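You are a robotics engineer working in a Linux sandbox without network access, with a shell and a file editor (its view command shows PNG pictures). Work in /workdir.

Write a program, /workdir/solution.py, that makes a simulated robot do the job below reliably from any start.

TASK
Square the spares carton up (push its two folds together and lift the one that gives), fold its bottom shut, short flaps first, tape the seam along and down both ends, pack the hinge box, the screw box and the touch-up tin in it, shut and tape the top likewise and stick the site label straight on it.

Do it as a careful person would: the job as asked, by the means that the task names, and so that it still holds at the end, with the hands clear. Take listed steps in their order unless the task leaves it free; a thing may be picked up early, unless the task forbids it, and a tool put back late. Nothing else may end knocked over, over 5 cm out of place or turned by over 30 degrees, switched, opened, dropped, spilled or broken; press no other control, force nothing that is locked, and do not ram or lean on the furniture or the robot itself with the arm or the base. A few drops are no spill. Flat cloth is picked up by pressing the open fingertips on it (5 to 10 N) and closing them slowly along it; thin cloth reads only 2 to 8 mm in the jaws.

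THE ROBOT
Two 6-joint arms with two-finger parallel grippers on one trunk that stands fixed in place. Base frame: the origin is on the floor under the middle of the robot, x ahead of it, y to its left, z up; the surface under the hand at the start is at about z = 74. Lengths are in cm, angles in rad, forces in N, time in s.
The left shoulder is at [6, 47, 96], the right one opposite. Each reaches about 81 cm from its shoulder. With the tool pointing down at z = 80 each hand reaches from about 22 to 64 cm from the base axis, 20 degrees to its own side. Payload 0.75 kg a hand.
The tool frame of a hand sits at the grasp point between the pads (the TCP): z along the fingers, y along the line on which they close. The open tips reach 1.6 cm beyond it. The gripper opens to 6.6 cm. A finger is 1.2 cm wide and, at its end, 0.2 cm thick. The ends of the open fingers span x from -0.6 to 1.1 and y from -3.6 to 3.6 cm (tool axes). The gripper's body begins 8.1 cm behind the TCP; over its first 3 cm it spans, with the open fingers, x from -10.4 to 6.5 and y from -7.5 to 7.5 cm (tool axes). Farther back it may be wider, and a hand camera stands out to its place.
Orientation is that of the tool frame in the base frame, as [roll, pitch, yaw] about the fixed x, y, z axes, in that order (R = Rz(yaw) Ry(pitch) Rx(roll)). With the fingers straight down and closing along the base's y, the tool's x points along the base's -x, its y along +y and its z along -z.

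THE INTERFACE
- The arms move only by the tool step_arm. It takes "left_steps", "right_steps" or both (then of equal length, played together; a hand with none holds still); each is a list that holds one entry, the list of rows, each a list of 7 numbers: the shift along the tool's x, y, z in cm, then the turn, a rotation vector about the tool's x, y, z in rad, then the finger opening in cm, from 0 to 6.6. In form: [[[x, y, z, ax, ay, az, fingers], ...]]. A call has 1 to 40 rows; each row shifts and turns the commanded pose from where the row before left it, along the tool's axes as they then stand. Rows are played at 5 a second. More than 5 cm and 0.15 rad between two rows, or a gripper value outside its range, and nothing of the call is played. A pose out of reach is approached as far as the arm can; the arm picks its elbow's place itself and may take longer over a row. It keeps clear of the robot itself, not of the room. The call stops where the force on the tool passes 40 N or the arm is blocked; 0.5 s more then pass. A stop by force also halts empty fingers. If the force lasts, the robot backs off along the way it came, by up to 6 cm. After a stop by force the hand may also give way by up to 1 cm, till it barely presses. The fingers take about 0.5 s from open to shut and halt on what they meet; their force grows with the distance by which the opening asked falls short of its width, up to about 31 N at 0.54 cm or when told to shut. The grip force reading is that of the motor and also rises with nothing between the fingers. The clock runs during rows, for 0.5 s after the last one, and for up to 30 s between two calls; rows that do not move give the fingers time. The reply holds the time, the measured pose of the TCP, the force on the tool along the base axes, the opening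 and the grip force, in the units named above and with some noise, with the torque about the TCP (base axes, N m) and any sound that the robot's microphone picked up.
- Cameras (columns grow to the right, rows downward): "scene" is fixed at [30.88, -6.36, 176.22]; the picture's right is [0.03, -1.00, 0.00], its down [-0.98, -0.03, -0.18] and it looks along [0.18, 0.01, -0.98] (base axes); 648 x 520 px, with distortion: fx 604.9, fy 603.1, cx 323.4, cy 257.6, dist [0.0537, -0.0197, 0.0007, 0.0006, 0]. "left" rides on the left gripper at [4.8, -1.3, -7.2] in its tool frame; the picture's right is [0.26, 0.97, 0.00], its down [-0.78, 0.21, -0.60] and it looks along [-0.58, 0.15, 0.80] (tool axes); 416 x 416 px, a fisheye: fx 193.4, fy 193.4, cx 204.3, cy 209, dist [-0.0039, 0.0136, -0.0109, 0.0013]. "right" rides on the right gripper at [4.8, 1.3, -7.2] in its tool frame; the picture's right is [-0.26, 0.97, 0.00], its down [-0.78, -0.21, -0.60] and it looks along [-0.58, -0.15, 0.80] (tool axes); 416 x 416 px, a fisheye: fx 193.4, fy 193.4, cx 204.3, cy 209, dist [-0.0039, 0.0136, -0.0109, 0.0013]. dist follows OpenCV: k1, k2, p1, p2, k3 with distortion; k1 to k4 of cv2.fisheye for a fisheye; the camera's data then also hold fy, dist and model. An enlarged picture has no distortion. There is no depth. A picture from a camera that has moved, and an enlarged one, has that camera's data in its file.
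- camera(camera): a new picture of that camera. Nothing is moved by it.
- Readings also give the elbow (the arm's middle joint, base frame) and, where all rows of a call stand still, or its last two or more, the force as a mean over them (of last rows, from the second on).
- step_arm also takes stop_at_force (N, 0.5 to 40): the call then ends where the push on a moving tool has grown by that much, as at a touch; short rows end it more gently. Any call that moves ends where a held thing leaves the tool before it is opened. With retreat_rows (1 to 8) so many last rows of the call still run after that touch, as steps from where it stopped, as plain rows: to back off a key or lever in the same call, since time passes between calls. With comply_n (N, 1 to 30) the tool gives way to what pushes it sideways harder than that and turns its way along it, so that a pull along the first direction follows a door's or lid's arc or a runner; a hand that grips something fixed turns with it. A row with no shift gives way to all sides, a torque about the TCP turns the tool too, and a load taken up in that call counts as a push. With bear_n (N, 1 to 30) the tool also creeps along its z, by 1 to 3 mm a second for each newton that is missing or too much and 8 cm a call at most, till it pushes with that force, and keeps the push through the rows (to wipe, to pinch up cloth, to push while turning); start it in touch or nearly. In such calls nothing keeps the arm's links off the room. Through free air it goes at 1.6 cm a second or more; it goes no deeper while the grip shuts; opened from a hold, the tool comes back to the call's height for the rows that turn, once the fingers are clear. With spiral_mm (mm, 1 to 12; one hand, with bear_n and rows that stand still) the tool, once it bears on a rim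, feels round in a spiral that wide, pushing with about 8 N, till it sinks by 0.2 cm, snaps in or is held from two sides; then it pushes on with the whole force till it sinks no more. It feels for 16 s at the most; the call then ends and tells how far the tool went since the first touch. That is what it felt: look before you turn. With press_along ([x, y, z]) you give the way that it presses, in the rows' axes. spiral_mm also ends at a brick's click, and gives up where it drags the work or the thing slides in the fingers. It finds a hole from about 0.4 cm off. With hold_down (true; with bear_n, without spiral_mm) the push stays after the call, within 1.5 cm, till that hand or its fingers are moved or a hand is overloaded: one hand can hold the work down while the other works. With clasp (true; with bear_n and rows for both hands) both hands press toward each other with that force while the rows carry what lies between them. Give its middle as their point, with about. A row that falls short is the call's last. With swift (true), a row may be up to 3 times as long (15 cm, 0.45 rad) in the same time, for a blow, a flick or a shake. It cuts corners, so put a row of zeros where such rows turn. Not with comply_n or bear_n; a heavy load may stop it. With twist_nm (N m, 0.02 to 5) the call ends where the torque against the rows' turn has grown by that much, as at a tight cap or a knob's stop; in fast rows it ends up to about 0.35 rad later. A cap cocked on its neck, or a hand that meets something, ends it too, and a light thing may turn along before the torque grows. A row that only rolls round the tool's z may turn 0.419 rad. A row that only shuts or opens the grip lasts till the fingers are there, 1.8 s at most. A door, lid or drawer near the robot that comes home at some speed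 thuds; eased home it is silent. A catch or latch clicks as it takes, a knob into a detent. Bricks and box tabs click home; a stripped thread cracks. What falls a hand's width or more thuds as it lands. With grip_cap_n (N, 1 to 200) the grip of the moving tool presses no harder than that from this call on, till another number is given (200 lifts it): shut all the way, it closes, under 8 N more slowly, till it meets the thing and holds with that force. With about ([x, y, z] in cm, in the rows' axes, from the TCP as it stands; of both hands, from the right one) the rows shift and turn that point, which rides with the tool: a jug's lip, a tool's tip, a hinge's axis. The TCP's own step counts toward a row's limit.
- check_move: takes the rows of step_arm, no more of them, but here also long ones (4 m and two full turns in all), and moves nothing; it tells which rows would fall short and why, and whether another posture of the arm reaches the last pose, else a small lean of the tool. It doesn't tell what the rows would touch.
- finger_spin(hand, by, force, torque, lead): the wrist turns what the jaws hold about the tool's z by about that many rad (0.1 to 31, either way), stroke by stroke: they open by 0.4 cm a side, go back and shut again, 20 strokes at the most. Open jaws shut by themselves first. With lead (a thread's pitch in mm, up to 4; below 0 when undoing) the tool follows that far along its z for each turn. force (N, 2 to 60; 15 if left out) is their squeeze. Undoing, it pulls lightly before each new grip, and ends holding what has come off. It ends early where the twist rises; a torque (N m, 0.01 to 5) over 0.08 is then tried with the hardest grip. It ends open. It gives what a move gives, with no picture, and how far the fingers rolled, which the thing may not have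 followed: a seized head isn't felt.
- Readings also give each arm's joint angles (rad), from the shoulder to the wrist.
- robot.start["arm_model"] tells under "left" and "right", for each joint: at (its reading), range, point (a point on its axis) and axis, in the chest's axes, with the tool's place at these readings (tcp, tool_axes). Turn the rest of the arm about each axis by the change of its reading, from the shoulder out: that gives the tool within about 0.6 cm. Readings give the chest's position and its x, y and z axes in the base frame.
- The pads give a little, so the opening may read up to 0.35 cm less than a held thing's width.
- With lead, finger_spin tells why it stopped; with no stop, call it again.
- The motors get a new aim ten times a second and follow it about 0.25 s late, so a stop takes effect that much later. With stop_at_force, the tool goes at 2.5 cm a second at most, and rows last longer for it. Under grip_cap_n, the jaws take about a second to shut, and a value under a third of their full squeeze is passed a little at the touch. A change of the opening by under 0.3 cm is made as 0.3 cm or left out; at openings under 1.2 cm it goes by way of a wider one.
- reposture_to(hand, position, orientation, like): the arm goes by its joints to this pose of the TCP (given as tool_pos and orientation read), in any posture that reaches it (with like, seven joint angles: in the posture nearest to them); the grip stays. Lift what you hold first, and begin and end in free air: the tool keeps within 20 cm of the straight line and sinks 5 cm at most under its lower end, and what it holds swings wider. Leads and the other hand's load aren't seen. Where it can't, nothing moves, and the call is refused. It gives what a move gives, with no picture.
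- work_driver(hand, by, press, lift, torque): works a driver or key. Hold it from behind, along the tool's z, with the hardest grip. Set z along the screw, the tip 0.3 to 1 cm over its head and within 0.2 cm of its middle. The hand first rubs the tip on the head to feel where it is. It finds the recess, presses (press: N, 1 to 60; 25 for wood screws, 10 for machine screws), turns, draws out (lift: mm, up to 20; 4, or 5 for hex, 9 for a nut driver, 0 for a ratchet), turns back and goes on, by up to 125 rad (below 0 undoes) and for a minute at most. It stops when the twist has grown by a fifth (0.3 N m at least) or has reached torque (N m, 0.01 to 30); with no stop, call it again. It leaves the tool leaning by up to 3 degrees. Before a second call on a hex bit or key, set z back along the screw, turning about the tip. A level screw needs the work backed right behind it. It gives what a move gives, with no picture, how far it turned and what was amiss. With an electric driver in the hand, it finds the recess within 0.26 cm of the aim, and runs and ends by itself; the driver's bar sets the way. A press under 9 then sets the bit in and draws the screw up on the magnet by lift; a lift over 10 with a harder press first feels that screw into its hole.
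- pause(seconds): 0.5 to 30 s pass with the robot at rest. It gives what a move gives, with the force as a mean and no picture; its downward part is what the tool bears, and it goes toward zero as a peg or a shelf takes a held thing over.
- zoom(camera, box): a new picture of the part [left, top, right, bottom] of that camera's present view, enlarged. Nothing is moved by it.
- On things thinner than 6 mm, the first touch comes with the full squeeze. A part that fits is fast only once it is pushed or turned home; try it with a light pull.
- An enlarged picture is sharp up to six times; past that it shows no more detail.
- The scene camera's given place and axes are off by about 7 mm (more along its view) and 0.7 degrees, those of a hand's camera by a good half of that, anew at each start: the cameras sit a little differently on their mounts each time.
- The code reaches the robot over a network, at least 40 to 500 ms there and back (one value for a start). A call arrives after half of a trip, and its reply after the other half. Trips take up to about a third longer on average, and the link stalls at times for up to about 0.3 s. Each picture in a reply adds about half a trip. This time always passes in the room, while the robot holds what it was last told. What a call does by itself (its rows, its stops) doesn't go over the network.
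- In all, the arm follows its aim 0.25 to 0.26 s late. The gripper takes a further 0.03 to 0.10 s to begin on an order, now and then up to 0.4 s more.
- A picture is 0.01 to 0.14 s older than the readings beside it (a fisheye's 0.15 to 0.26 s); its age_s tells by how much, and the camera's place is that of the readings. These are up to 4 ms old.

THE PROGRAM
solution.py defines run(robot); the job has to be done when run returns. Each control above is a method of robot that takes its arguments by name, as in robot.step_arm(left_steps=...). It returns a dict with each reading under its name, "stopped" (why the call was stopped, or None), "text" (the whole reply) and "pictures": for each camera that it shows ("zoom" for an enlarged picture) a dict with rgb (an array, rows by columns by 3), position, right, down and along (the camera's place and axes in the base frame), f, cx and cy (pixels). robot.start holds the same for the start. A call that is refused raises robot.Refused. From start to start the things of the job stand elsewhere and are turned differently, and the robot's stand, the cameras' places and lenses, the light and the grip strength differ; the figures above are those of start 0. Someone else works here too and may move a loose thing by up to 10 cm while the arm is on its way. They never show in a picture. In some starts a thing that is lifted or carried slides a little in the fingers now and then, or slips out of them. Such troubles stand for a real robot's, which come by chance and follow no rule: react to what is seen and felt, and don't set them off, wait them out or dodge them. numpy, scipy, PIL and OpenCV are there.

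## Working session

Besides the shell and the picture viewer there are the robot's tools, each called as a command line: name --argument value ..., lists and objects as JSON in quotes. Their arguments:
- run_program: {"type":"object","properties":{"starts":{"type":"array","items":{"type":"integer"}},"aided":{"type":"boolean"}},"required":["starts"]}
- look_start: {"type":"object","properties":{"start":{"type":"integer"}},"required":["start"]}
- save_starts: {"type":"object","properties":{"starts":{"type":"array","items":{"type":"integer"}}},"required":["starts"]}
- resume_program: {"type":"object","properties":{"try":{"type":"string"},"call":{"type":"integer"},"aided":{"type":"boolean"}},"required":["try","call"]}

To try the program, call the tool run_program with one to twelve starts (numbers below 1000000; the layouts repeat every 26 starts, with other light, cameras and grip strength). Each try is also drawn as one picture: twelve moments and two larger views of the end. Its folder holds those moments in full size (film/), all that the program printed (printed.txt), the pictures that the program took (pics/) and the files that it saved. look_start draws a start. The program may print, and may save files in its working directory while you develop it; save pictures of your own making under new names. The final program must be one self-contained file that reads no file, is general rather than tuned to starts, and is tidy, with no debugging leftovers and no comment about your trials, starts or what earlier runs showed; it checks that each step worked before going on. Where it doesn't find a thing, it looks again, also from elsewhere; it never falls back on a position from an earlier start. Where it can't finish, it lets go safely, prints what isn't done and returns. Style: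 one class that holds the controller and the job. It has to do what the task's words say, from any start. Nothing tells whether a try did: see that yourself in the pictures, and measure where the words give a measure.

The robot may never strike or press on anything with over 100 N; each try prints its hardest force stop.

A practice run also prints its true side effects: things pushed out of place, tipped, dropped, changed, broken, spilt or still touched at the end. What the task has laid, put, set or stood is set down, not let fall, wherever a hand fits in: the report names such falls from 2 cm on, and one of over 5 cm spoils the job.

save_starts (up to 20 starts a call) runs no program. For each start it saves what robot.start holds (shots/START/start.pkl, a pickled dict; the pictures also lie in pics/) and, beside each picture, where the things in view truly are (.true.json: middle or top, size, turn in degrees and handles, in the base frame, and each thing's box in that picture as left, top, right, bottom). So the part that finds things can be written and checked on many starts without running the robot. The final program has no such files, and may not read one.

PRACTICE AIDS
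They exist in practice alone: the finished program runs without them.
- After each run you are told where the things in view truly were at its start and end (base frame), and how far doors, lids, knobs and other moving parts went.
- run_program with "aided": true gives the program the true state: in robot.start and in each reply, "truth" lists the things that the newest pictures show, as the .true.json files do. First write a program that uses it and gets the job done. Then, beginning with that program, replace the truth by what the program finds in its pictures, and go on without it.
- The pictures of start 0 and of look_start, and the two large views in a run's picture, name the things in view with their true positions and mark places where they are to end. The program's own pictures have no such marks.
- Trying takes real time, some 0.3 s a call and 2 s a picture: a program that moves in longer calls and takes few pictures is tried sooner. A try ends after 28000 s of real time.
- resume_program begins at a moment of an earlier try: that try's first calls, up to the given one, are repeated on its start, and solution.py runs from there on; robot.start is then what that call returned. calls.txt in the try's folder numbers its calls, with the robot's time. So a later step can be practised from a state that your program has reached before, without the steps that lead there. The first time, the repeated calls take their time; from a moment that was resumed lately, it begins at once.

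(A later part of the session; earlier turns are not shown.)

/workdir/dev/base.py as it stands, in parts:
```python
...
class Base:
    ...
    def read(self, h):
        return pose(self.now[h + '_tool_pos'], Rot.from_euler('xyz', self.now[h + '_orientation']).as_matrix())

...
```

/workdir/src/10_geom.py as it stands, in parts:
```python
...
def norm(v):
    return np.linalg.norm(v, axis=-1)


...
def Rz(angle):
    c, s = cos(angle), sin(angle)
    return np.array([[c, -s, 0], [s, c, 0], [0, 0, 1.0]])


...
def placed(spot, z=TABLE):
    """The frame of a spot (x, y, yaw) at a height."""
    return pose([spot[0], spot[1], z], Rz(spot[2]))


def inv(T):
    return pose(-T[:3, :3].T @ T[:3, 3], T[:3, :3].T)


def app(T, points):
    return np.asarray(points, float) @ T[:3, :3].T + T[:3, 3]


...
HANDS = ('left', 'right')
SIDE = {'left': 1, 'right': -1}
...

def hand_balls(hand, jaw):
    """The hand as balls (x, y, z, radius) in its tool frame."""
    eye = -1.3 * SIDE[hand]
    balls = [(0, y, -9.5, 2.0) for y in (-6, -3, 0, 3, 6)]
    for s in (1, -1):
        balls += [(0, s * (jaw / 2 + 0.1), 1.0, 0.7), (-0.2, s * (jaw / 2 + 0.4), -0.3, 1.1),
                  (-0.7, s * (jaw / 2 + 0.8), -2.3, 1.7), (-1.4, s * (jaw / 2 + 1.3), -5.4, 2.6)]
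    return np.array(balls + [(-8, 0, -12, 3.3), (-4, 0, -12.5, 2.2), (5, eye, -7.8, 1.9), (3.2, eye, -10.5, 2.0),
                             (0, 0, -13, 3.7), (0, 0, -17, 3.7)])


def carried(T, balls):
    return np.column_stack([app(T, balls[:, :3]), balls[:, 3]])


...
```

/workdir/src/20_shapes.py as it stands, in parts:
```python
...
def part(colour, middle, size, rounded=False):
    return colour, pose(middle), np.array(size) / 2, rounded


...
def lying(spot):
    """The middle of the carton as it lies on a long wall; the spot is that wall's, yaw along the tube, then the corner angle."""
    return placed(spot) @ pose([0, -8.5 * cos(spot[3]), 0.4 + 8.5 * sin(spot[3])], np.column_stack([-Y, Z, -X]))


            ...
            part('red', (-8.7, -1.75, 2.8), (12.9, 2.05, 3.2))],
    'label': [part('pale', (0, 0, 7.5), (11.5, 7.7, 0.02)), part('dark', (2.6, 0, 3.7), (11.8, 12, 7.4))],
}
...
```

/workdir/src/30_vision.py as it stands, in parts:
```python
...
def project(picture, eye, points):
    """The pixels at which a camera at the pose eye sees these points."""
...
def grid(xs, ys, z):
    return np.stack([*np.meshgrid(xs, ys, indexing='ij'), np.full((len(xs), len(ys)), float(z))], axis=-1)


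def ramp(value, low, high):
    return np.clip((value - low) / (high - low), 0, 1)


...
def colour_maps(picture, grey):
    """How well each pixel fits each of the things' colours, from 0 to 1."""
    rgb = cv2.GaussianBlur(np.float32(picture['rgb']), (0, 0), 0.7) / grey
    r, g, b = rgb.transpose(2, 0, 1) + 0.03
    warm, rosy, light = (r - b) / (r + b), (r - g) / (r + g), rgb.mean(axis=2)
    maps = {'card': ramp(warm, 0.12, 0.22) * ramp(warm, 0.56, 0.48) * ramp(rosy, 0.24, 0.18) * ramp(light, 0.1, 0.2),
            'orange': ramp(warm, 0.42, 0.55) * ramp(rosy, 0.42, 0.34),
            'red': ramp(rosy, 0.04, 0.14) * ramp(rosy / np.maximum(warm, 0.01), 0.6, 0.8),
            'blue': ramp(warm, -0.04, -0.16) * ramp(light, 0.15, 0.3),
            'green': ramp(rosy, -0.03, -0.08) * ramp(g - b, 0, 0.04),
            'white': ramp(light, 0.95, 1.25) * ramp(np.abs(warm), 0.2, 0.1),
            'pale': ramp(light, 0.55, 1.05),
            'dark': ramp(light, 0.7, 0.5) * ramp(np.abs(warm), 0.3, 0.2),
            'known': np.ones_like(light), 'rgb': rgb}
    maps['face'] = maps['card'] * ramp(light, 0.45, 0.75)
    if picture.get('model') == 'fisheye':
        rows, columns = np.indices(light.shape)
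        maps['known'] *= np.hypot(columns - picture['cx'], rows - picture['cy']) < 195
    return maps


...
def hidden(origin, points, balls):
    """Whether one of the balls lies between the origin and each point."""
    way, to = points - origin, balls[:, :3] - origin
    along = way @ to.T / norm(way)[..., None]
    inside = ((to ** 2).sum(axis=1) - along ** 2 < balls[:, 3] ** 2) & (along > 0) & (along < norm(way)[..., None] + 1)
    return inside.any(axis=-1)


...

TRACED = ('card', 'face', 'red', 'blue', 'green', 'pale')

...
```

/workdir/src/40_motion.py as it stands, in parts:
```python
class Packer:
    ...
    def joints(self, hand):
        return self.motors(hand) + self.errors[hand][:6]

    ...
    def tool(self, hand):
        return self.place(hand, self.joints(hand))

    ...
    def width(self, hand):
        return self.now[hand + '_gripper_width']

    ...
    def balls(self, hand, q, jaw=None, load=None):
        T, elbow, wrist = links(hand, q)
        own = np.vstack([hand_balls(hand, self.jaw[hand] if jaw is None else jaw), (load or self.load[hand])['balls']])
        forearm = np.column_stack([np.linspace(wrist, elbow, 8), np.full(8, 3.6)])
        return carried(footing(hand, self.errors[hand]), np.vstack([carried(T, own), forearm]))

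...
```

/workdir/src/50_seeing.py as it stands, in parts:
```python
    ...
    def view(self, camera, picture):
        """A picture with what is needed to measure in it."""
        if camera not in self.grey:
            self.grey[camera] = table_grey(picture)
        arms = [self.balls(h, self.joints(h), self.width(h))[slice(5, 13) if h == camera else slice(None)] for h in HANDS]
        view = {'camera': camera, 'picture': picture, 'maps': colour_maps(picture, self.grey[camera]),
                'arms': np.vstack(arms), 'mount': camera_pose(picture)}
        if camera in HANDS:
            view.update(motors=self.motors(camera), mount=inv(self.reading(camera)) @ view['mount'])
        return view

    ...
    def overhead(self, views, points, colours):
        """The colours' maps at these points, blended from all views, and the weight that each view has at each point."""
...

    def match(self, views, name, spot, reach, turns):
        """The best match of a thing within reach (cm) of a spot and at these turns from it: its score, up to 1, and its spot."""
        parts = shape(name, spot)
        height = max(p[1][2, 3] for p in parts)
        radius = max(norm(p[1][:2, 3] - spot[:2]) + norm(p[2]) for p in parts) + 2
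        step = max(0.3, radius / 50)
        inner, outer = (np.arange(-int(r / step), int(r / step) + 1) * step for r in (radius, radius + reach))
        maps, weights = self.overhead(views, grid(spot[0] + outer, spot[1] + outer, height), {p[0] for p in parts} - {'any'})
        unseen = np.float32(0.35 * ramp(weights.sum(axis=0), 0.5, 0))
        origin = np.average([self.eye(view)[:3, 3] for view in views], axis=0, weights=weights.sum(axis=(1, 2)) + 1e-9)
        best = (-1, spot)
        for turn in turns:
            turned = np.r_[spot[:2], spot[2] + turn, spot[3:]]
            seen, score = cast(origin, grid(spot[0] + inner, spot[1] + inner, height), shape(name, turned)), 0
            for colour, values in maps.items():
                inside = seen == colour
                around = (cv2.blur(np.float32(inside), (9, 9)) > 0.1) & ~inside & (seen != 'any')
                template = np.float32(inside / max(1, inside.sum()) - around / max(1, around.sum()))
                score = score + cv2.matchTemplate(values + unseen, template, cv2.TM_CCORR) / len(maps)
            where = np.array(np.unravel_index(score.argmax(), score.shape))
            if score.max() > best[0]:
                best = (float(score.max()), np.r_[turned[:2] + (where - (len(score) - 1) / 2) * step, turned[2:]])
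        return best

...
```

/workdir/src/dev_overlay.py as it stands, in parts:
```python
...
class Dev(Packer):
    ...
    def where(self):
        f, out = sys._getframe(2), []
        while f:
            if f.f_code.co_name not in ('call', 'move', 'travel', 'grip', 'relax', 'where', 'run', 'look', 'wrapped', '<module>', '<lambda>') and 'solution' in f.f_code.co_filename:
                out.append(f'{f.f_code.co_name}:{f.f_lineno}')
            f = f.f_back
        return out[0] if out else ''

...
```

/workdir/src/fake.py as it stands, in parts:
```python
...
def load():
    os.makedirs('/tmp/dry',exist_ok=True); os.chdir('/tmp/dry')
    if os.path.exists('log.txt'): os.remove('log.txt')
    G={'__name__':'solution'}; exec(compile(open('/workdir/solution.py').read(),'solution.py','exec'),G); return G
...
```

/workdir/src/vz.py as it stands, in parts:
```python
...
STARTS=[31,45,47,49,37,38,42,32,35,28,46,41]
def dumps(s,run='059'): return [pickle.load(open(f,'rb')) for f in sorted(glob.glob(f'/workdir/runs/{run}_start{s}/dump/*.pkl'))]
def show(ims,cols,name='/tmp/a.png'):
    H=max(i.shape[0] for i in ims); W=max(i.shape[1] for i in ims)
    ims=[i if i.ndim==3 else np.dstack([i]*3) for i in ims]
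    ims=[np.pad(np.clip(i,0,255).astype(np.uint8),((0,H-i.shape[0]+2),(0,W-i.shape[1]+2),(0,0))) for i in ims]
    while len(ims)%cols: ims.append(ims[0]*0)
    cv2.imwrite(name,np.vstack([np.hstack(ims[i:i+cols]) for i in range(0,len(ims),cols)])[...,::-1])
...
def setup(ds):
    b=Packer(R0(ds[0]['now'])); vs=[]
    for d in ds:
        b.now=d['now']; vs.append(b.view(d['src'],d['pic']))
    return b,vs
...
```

View /tmp/a.png

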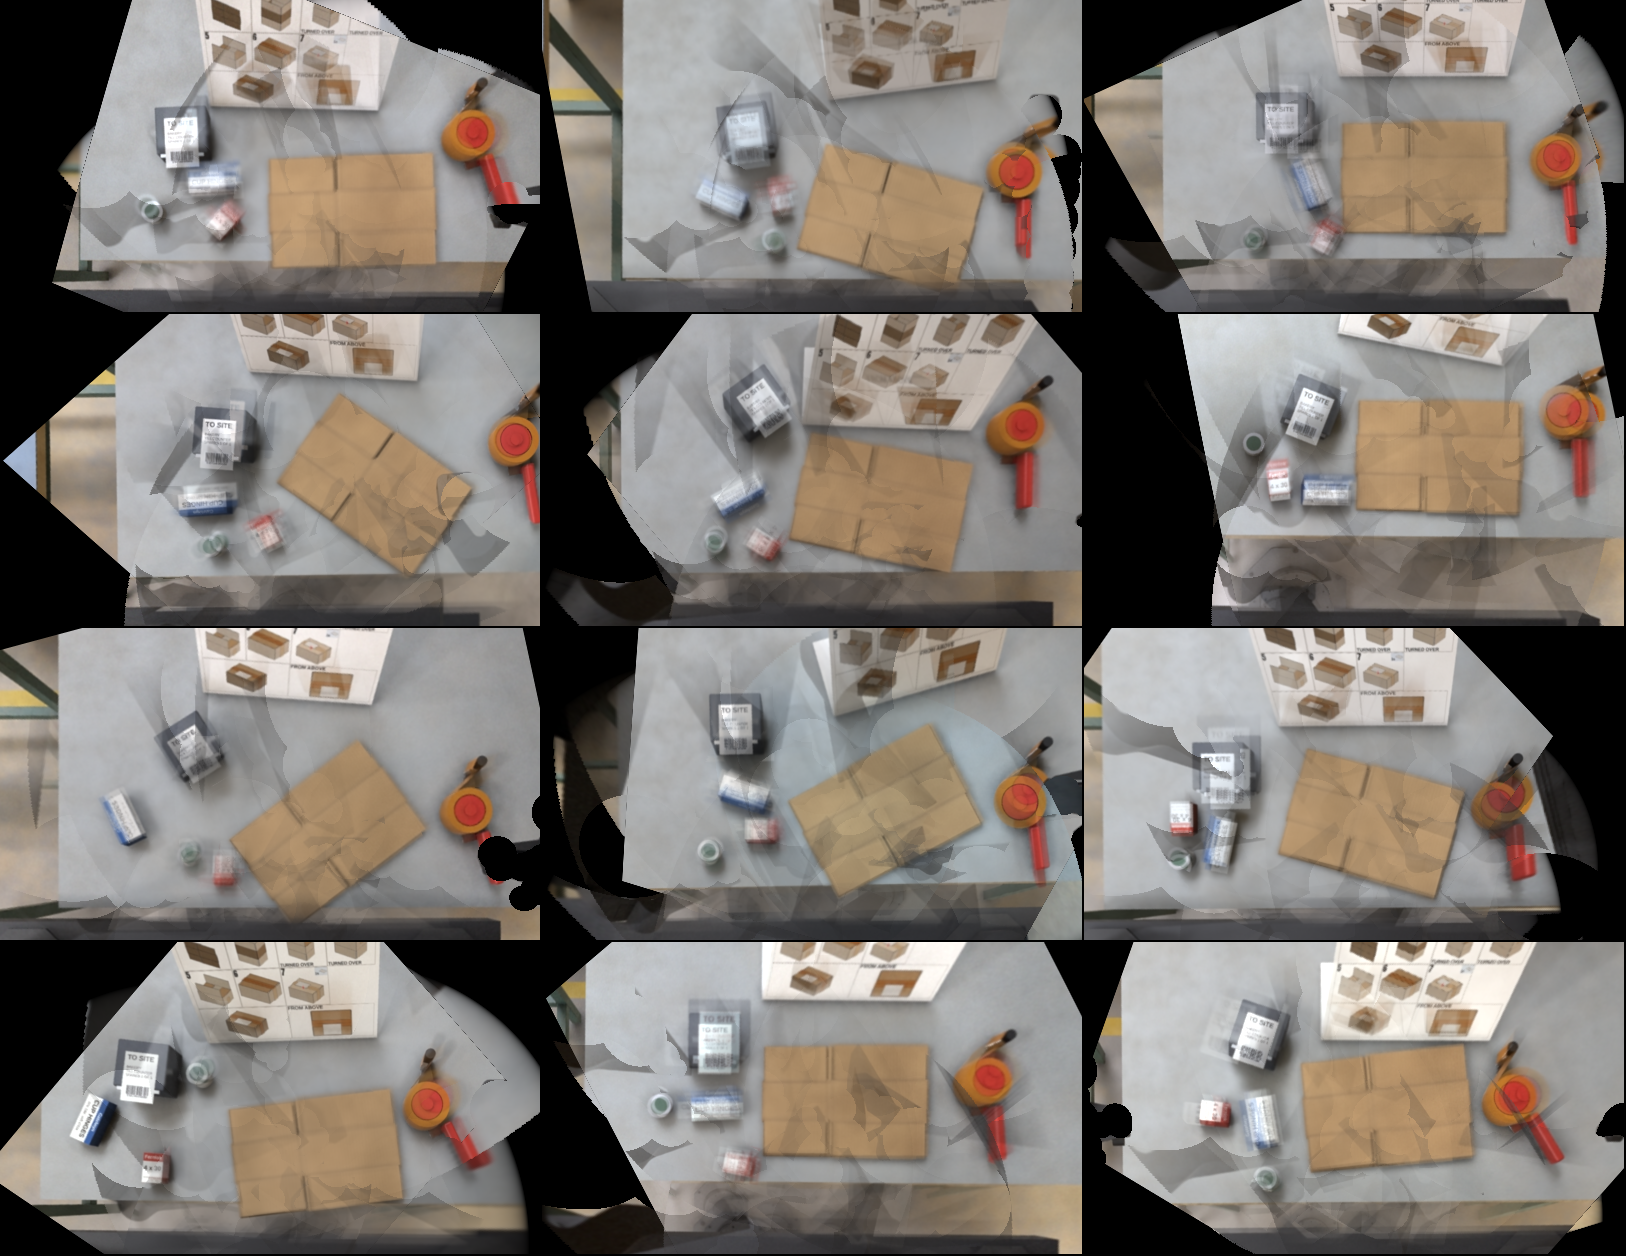

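```bash
cd /workdir/src
python3 - <<'E'
s=open('20_shapes.py').read()
s=s.replace("""    'label': [""","""    'leaflet': [part('paper', (1, 0, 0.3), (2, 42, 0.02)), part('any', (7, 0, 0.3), (10, 50, 0.02))],
    'label': [""")
s=s.replace("np.column_stack([-Y, Z, -X])","np.column_stack([Y, -Z, -X])")
open('20_shapes.py','w').write(s)
s=open('30_vision.py').read()
s=s.replace("""    maps['face'] =""","""    maps['paper'] = ramp(light + 3 * warm, 0.8, 1.4) * ramp(warm, 0.25, 0.15)
    maps['face'] =""")
s=s.replace('''TRACED =''','''def table_edge(rgb, usable, steps):
    """The first of the steps, down the rows of an overhead picture, at which the table ends in a straight line."""
    change = np.ma.masked_array(rgb[2:] - rgb[:-2], np.dstack([~(usable[2:] & usable[:-2])] * 3))
    strength = np.where(change.count(axis=1)[:, 0] > 30, norm(np.ma.median(change, axis=1).filled(0)), 1)
    first = np.argmax(np.r_[strength, 1] > 0.06)
    table_edge.s = strength
    return steps[first + 1]


TRACED =''')
open('30_vision.py','w').write(s)
s=open('50_seeing.py').read()
s=s.replace("""        arms = [self.balls(h, self.joints(h), self.width(h))[slice(5, 13) if h == camera else slice(None)] for h in HANDS]
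""","""        arms = [self.balls(h, self.joints(h), self.width(h)) for h in HANDS if h != camera]
        if camera in HANDS:
            arms.append(carried(self.tool(camera), finger_balls(self.width(camera)) * [1, 1, 1, 1.35]))
""")
open('50_seeing.py','w').write(s)
s=open('10_geom.py').read()
a=s.index('def hand_balls'); b=s.index('def carried')
s=s[:a]+'''def finger_balls(jaw):
    """The fingers as balls (x, y, z, radius) in the tool frame."""
    finger = np.array([(0.2, 0.1, 1.1, 0.6), (0.1, 0.3, 0.2, 0.85), (-0.2, 0.5, -1.0, 1.25), (-0.6, 0.8, -2.7, 1.7), (-1.1, 1.3, -5.4, 2.6)])
    finger[:, 1] += jaw / 2
    return np.vstack([finger, finger * [1, -1, 1, 1]])


def hand_balls(hand, jaw):
    eye = -1.3 * SIDE[hand]
    rail = [(0, y, -9.5, 1.7) for y in (-5.8, -3, 0, 3, 5.8)]
    body = [(-7.5, 0, -12, 3.0), (-4, 0, -12.5, 2.2), (4.8, eye, -8.2, 1.8), (3.2, eye, -10.5, 2.0), (0, 0, -13, 3.7), (0, 0, -17, 3.7)]
    return np.vstack([finger_balls(jaw), rail, body])


'''+s[b:]
open('10_geom.py','w').write(s)
E
cat > /tmp/v11.py <<'E'
exec(open('/workdir/src/vz.py').read())
ims=[]
for s in STARTS:
    ds=dumps(s); b,vs=setup(ds); b.errors,sp=pickle.load(open(f'/tmp/cal3{s}.pkl','rb')); t=ds[-1]['things']['carton leaflet']
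    V=[v for v in vs if v['camera']=='right'][:10]+[v for v in vs if v['camera']=='left'][:11]+vs[:1]
    tr=np.r_[np.array(t['centre'][:2])-Rz(t['yaw']+90)[:2,0]*9.65,t['yaw']+90]
    sc,p=b.match(V,'leaflet',np.array([68,-20,0.]),18,range(-20,21,2))
    xs,ys=np.arange(40,16,-.25),np.arange(-60,30,.5)
    m,w=b.overhead(V,grid(xs,ys,74),['rgb','card']); e1=table_edge(m['rgb'],(w.sum(0)>1)&(m['card']<.2),xs); s1=table_edge.s
    xs2,ys2=np.arange(e1+2,72,.5),np.arange(24,50,.25)
    m2,w=b.overhead(V,grid(xs2,ys2,74).swapaxes(0,1),['rgb','card']); e2=table_edge(m2['rgb'],w.sum(0)>1,ys2); s2=table_edge.s
    i1=np.searchsorted(-xs,-e1)-1; i2=np.searchsorted(ys2,e2)-1
    print(s,f'{sc:.2f}',p,p-tr,e1,s1[:i1-3].max().round(3),s1[i1-1:i1+4],e2,s2[:i2-3].max(initial=0).round(3),s2[i2-1:i2+4])
v=V[4]; P=app(b.eye(v),np.stack(np.meshgrid(np.linspace(-3,3,900),np.linspace(-3,3,900),[1.]),-1).reshape(-1,3)*30); uv=project(v['picture'],b.eye(v),P)[hidden(b.eye(v)[:3,3],P,v['arms'])].round().astype(int).clip(0,415)
im=v['picture']['rgb'].copy(); im[uv[:,1],uv[:,0],2]=160; show([im],1)
E
python3 /tmp/v11.py
```

```text
31 0.56 [ 63.17 -13.1   -2.  ] [ 0.22  0.13 -1.  ] 25.25 0.017 [0.03 0.15 0.28 0.26 0.11] 39.5 0.007 [0.02 0.2  0.46 0.54 0.22]
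45 0.30 [ 68.   -33.11   8.  ] [ 0.88 -1.03  1.  ] 20.75 0.023 [0.04 0.19 0.33 0.31 0.1 ] 39.5 0.007 [0.01 0.14 0.46 0.6  0.33]
47 0.52 [ 71.45 -24.83   0.  ] [1.2  0.17 0.  ] 25.75 0.031 [0.04 0.26 0.39 0.16 0.03] 40.0 0.007 [0.03 0.18 0.4  0.32 0.07]
49 0.48 [ 74.9  -22.76  -4.  ] [0.63 1.47 0.  ] 25.25 0.016 [0.03 0.07 0.14 0.22 0.15] 30.5 0.008 [0.02 0.13 0.27 0.35 0.15]
37 0.44 [ 61.79 -26.21  -2.  ] [ 0.94 -0.05  0.  ] 26.0 0.008 [0.01 0.09 0.28 0.43 0.22] 40.0 0.006 [0.02 0.17 0.46 0.36 0.07]
38 0.58 [ 81.11 -24.14 -12.  ] [-0.32 -0.98 -1.  ] 39.75 0.474 [] 39.25 0.01 [0.02 0.26 0.6  0.51 0.17]
42 0.61 [ 72.14 -13.79  -4.  ] [ 0.27 -1.66  0.  ] 20.5 0.035 [0.03 0.06 0.07 0.04 0.02] 45.0 0.008 [0.02 0.22 0.44 0.36 0.05]
32 0.35 [ 74.21 -34.49  16.  ] [ 2.03 -0.19  1.  ] 26.0 0.011 [0.02 0.18 0.16 0.08 0.1 ] 40.5 0.007 [0.02 0.14 0.27 0.32 0.17]
35 0.52 [65.93 -9.65  0.  ] [0.68 0.35 0.  ] 22.75 0.027 [0.06 0.08 0.08 0.05 0.04] 30.75 0.046 [0.06 0.1  0.07 0.02 0.01]
28 0.48 [ 65.24 -13.1    2.  ] [-0.02 -0.5  -1.  ] 25.5 0.007 [0.04 0.14 0.12 0.07 0.04] 49.5 0.017 [0.04 0.14]
46 0.67 [ 75.59 -15.86  -2.  ] [ 0.34 -0.86 -2.  ] 35.5 0.007 [0.04 0.08 0.06 0.03 0.02] 49.25 0.018 [0.05 0.21 0.39]
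41 0.73 [ 65.93 -20.69   0.  ] [ 0.88 -0.06  1.  ] 25.5 0.018 [0.02 0.11 0.32 0.34 0.14] 49.75 0.018 [0.]
```

View /tmp/a.png

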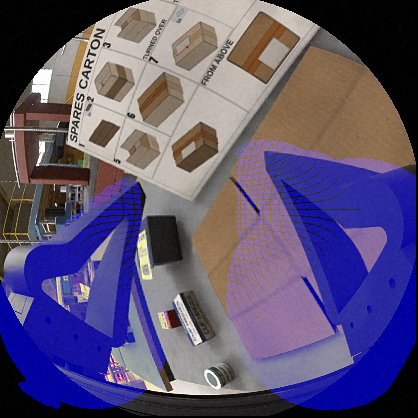

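```bash
cd /workdir/src; python3 - <<'E'
s=open('30_vision.py').read()
a=s.index('def table_edge'); b=s.index('TRACED =')
s=s[:a]+s[b:]
open('30_vision.py','w').write(s)
s=open('50_seeing.py').read()
s=s.replace('''    def match(self''','''    def table_edge(self, views, points, contrast):
        """The first row of these points on the table's plane at which the table ends in a straight line, or the view does."""
        maps, weights = self.overhead(views, points, ('rgb', 'card'))
        usable = (weights.sum(axis=0) > 1) & ((cv2.blur(maps['card'], (9, 15)) < 0.05) | (np.arange(len(points)) < 0)[:, None])
        change = np.ma.masked_array(maps['rgb'][4:] - maps['rgb'][:-4], np.dstack([~(usable[4:] & usable[:-4])] * 3))
        strength = norm(np.ma.median(change, axis=1).filled(1))
        self.s = strength
        return points[3 + np.argmax(np.r_[strength, 1] > contrast), 0]

    def match(self''')
s=s.replace("""((cv2.blur(maps['card'], (9, 15)) < 0.05) | (np.arange(len(points)) < 0)[:, None])""","""(np.abs(app(inv(placed(self.spots['flat'])), points) + 8.5 * Y) > (16, 23, 1)).any(axis=-1)""").replace("points, ('rgb', 'card'))","points, ['rgb'])")
open('50_seeing.py','w').write(s)
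E
cat > /tmp/v11.py <<'E'
exec(open('/workdir/src/vz.py').read())
for s in STARTS:
    ds=dumps(s); b,vs=setup(ds); b.errors,b.spots=pickle.load(open(f'/tmp/cal3{s}.pkl','rb'))
    V=[v for v in vs if v['camera']=='right'][:10]+[v for v in vs if v['camera']=='left'][:11]+vs[:1]
    xs,ys=np.arange(39,19,-.25),np.arange(-60,30,.5)
    e1=b.table_edge(V,grid(xs,ys,74),.07)[0]; s1=b.s
    xs2,ys2=np.arange(e1+2,72,.5),np.arange(24,50,.25)
    e2=b.table_edge(V,grid(xs2,ys2,74).swapaxes(0,1),.2)[1]; s2=b.s
    i1=np.searchsorted(-xs,-e1)-3; i2=np.searchsorted(ys2,e2)-3
    print(s,e1,s1[:i1-3].max(initial=0).round(3),s1[i1-1:i1+5],e2,s2[:i2-3].max(initial=0).round(3),s2[i2-1:i2+5])
E
python3 /tmp/v11.py
```

```text
31 25.25 0.024 [0.03 0.16 0.34 0.41 0.42 0.29] 39.75 0.014 [0.13 0.46 0.7  0.67 0.5  0.2 ]
45 20.75 0.041 [0.07 0.22 0.41 0.47 0.46 0.38] 39.75 0.011 [0.13 0.48 0.77 0.77 0.64 0.31]
47 25.75 0.013 [0.04 0.26 0.42 0.47 0.43 0.16] 40.25 0.013 [0.18 0.43 0.52 0.5  0.32 0.07]
49 25.25 0.019 [0.03 0.07 0.2  0.37 0.58 0.43] 30.75 0.014 [0.12 0.31 0.45 0.5  0.39 0.14]
37 26.0 0.014 [0.04 0.1  0.34 0.48 0.48 0.46] 40.25 0.013 [0.17 0.46 0.54 0.52 0.33 0.06]
38 35.0 0.012 [0.02 0.13 0.46 0.68 0.7  0.53] 39.25 0.025 [0.01 0.24 0.56 0.7  0.69 0.48]
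42 21.75 0.058 [0.07 0.07 0.07 0.08 0.06 0.06] 45.0 0.017 [0.02 0.22 0.48 0.57 0.49 0.21]
32 26.0 0.016 [0.06 0.25 0.42 0.32 0.23 0.27] 40.75 0.014 [0.13 0.3  0.42 0.48 0.38 0.16]
35 23.25 0.052 [0.06 0.07 0.1  0.12 0.14 0.14] 49.75 0.189 [0.]
28 25.5 0.018 [0.03 0.14 0.2  0.18 0.17 0.12] 49.75 0.028 [0.14]
46 30.25 0.013 [0.04 0.16 0.3  0.38 0.33 0.2 ] 49.5 0.02 [0.19 0.37]
41 25.5 0.048 [0.03 0.14 0.4  0.47 0.43 0.33] 49.75 0.03 [0.]
```

```bash
cd /workdir && ls -la src dev
```

```text
dev:
total 256
drwxr-xr-x 2 agent agent 4096 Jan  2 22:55 .
drwxr-xr-x 8 agent agent 4096 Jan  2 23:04 ..
-rw-r--r-- 1 agent agent 8051 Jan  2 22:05 base.py
-rw-r--r-- 1 agent agent 3322 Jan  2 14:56 calib.py
-rw-r--r-- 1 agent agent 3411 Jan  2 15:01 calib2.py
-rw-r--r-- 1 agent agent 4059 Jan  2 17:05 dev.py
-rw-r--r-- 1 agent agent 1847 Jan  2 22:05 dry.py
-rw-r--r-- 1 agent agent 1753 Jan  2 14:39 e1.py
-rw-r--r-- 1 agent agent 1003 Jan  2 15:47 e10.py
-rw-r--r-- 1 agent agent 1238 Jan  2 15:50 e11.py
-rw-r--r-- 1 agent agent  950 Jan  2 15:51 e12.py
-rw-r--r-- 1 agent agent 1191 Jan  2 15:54 e13.py
-rw-r--r-- 1 agent agent  852 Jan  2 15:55 e14.py
-rw-r--r-- 1 agent agent 1004 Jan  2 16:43 e15.py
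-rw-r--r-- 1 agent agent 1122 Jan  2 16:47 e16.py
-rw-r--r-- 1 agent agent 1440 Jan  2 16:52 e17.py
-rw-r--r-- 1 agent agent  863 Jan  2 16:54 e18.py
-rw-r--r-- 1 agent agent  753 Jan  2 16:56 e19.py
-rw-r--r-- 1 agent agent 1675 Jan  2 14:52 e2.py
-rw-r--r-- 1 agent agent  931 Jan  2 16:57 e20.py
-rw-r--r-- 1 agent agent 1115 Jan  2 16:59 e21.py
-rw-r--r-- 1 agent agent  831 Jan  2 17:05 e22.py
-rw-r--r-- 1 agent agent 1248 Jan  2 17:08 e23.py
-rw-r--r-- 1 agent agent 1012 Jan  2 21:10 e24.py
-rw-r--r-- 1 agent agent  568 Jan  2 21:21 e25.py
-rw-r--r-- 1 agent agent  846 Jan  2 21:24 e26.py
-rw-r--r-- 1 agent agent 1030 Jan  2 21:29 e27.py
-rw-r--r-- 1 agent agent 1433 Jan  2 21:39 e28.py
-rw-r--r-- 1 agent agent 1186 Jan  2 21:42 e29.py
-rw-r--r-- 1 agent agent 1123 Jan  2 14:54 e3.py
-rw-r--r-- 1 agent agent 2024 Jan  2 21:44 e30.py
-rw-r--r-- 1 agent agent 1728 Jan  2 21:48 e31.py
-rw-r--r-- 1 agent agent  913 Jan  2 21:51 e32.py
-rw-r--r-- 1 agent agent 1304 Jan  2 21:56 e33.py
-rw-r--r-- 1 agent agent 1017 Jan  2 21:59 e34.py
-rw-r--r-- 1 agent agent  947 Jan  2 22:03 e35.py
-rw-r--r-- 1 agent agent 1424 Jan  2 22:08 e36.py
-rw-r--r-- 1 agent agent  796 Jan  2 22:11 e37.py
-rw-r--r-- 1 agent agent 1460 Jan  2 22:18 e38.py
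-rw-r--r-- 1 agent agent 1186 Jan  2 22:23 e39.py
-rw-r--r-- 1 agent agent  862 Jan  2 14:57 e4.py
-rw-r--r-- 1 agent agent 1116 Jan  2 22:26 e40.py
-rw-r--r-- 1 agent agent  764 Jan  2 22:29 e41.py
-rw-r--r-- 1 agent agent  739 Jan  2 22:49 e42.py
-rw-r--r-- 1 agent agent  950 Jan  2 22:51 e43.py
-rw-r--r-- 1 agent agent 1406 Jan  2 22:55 e44.py
-rw-r--r-- 1 agent agent 1804 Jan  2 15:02 e5.py
-rw-r--r-- 1 agent agent 1528 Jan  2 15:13 e6.py
-rw-r--r-- 1 agent agent 1261 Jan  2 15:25 e7.py
-rw-r--r-- 1 agent agent 1014 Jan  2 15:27 e8.py
-rw-r--r-- 1 agent agent 1272 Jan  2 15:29 e9.py
-rw-r--r-- 1 agent agent 2672 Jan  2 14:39 kin.py
-rw-r--r-- 1 agent agent  745 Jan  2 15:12 layouts.py
-rw-r--r-- 1 agent agent 6768 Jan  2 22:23 lib.py
-rw-r--r-- 1 agent agent  238 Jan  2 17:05 mk.py
-rw-r--r-- 1 agent agent 5719 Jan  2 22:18 plan.py
-rw-r--r-- 1 agent agent  724 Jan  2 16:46 stiff.py
-rw-r--r-- 1 agent agent  572 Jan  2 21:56 t1.py
-rw-r--r-- 1 agent agent  502 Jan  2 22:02 t2.py
-rw-r--r-- 1 agent agent 1547 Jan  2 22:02 t2lib.py
-rw-r--r-- 1 agent agent 1889 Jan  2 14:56 viz.py

src:
total 76
drwxr-xr-x 2 agent agent  4096 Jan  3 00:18 .
drwxr-xr-x 8 agent agent  4096 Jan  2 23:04 ..
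-rw-r--r-- 1 agent agent  6992 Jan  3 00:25 10_geom.py
-rw-r--r-- 1 agent agent  3070 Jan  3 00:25 20_shapes.py
-rw-r--r-- 1 agent agent  8941 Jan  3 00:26 30_vision.py
-rw-r--r-- 1 agent agent 12361 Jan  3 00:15 40_motion.py
-rw-r--r-- 1 agent agent  7610 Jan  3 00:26 50_seeing.py
-rw-r--r-- 1 agent agent  3929 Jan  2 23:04 dev_overlay.py
-rw-r--r-- 1 agent agent  2568 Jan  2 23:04 fake.py
-rw-r--r-- 1 agent agent   389 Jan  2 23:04 mk.py
-rw-r--r-- 1 agent agent  1872 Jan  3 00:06 vz.py
-rw-r--r-- 1 agent agent  2918 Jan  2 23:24 x_collect.py
```

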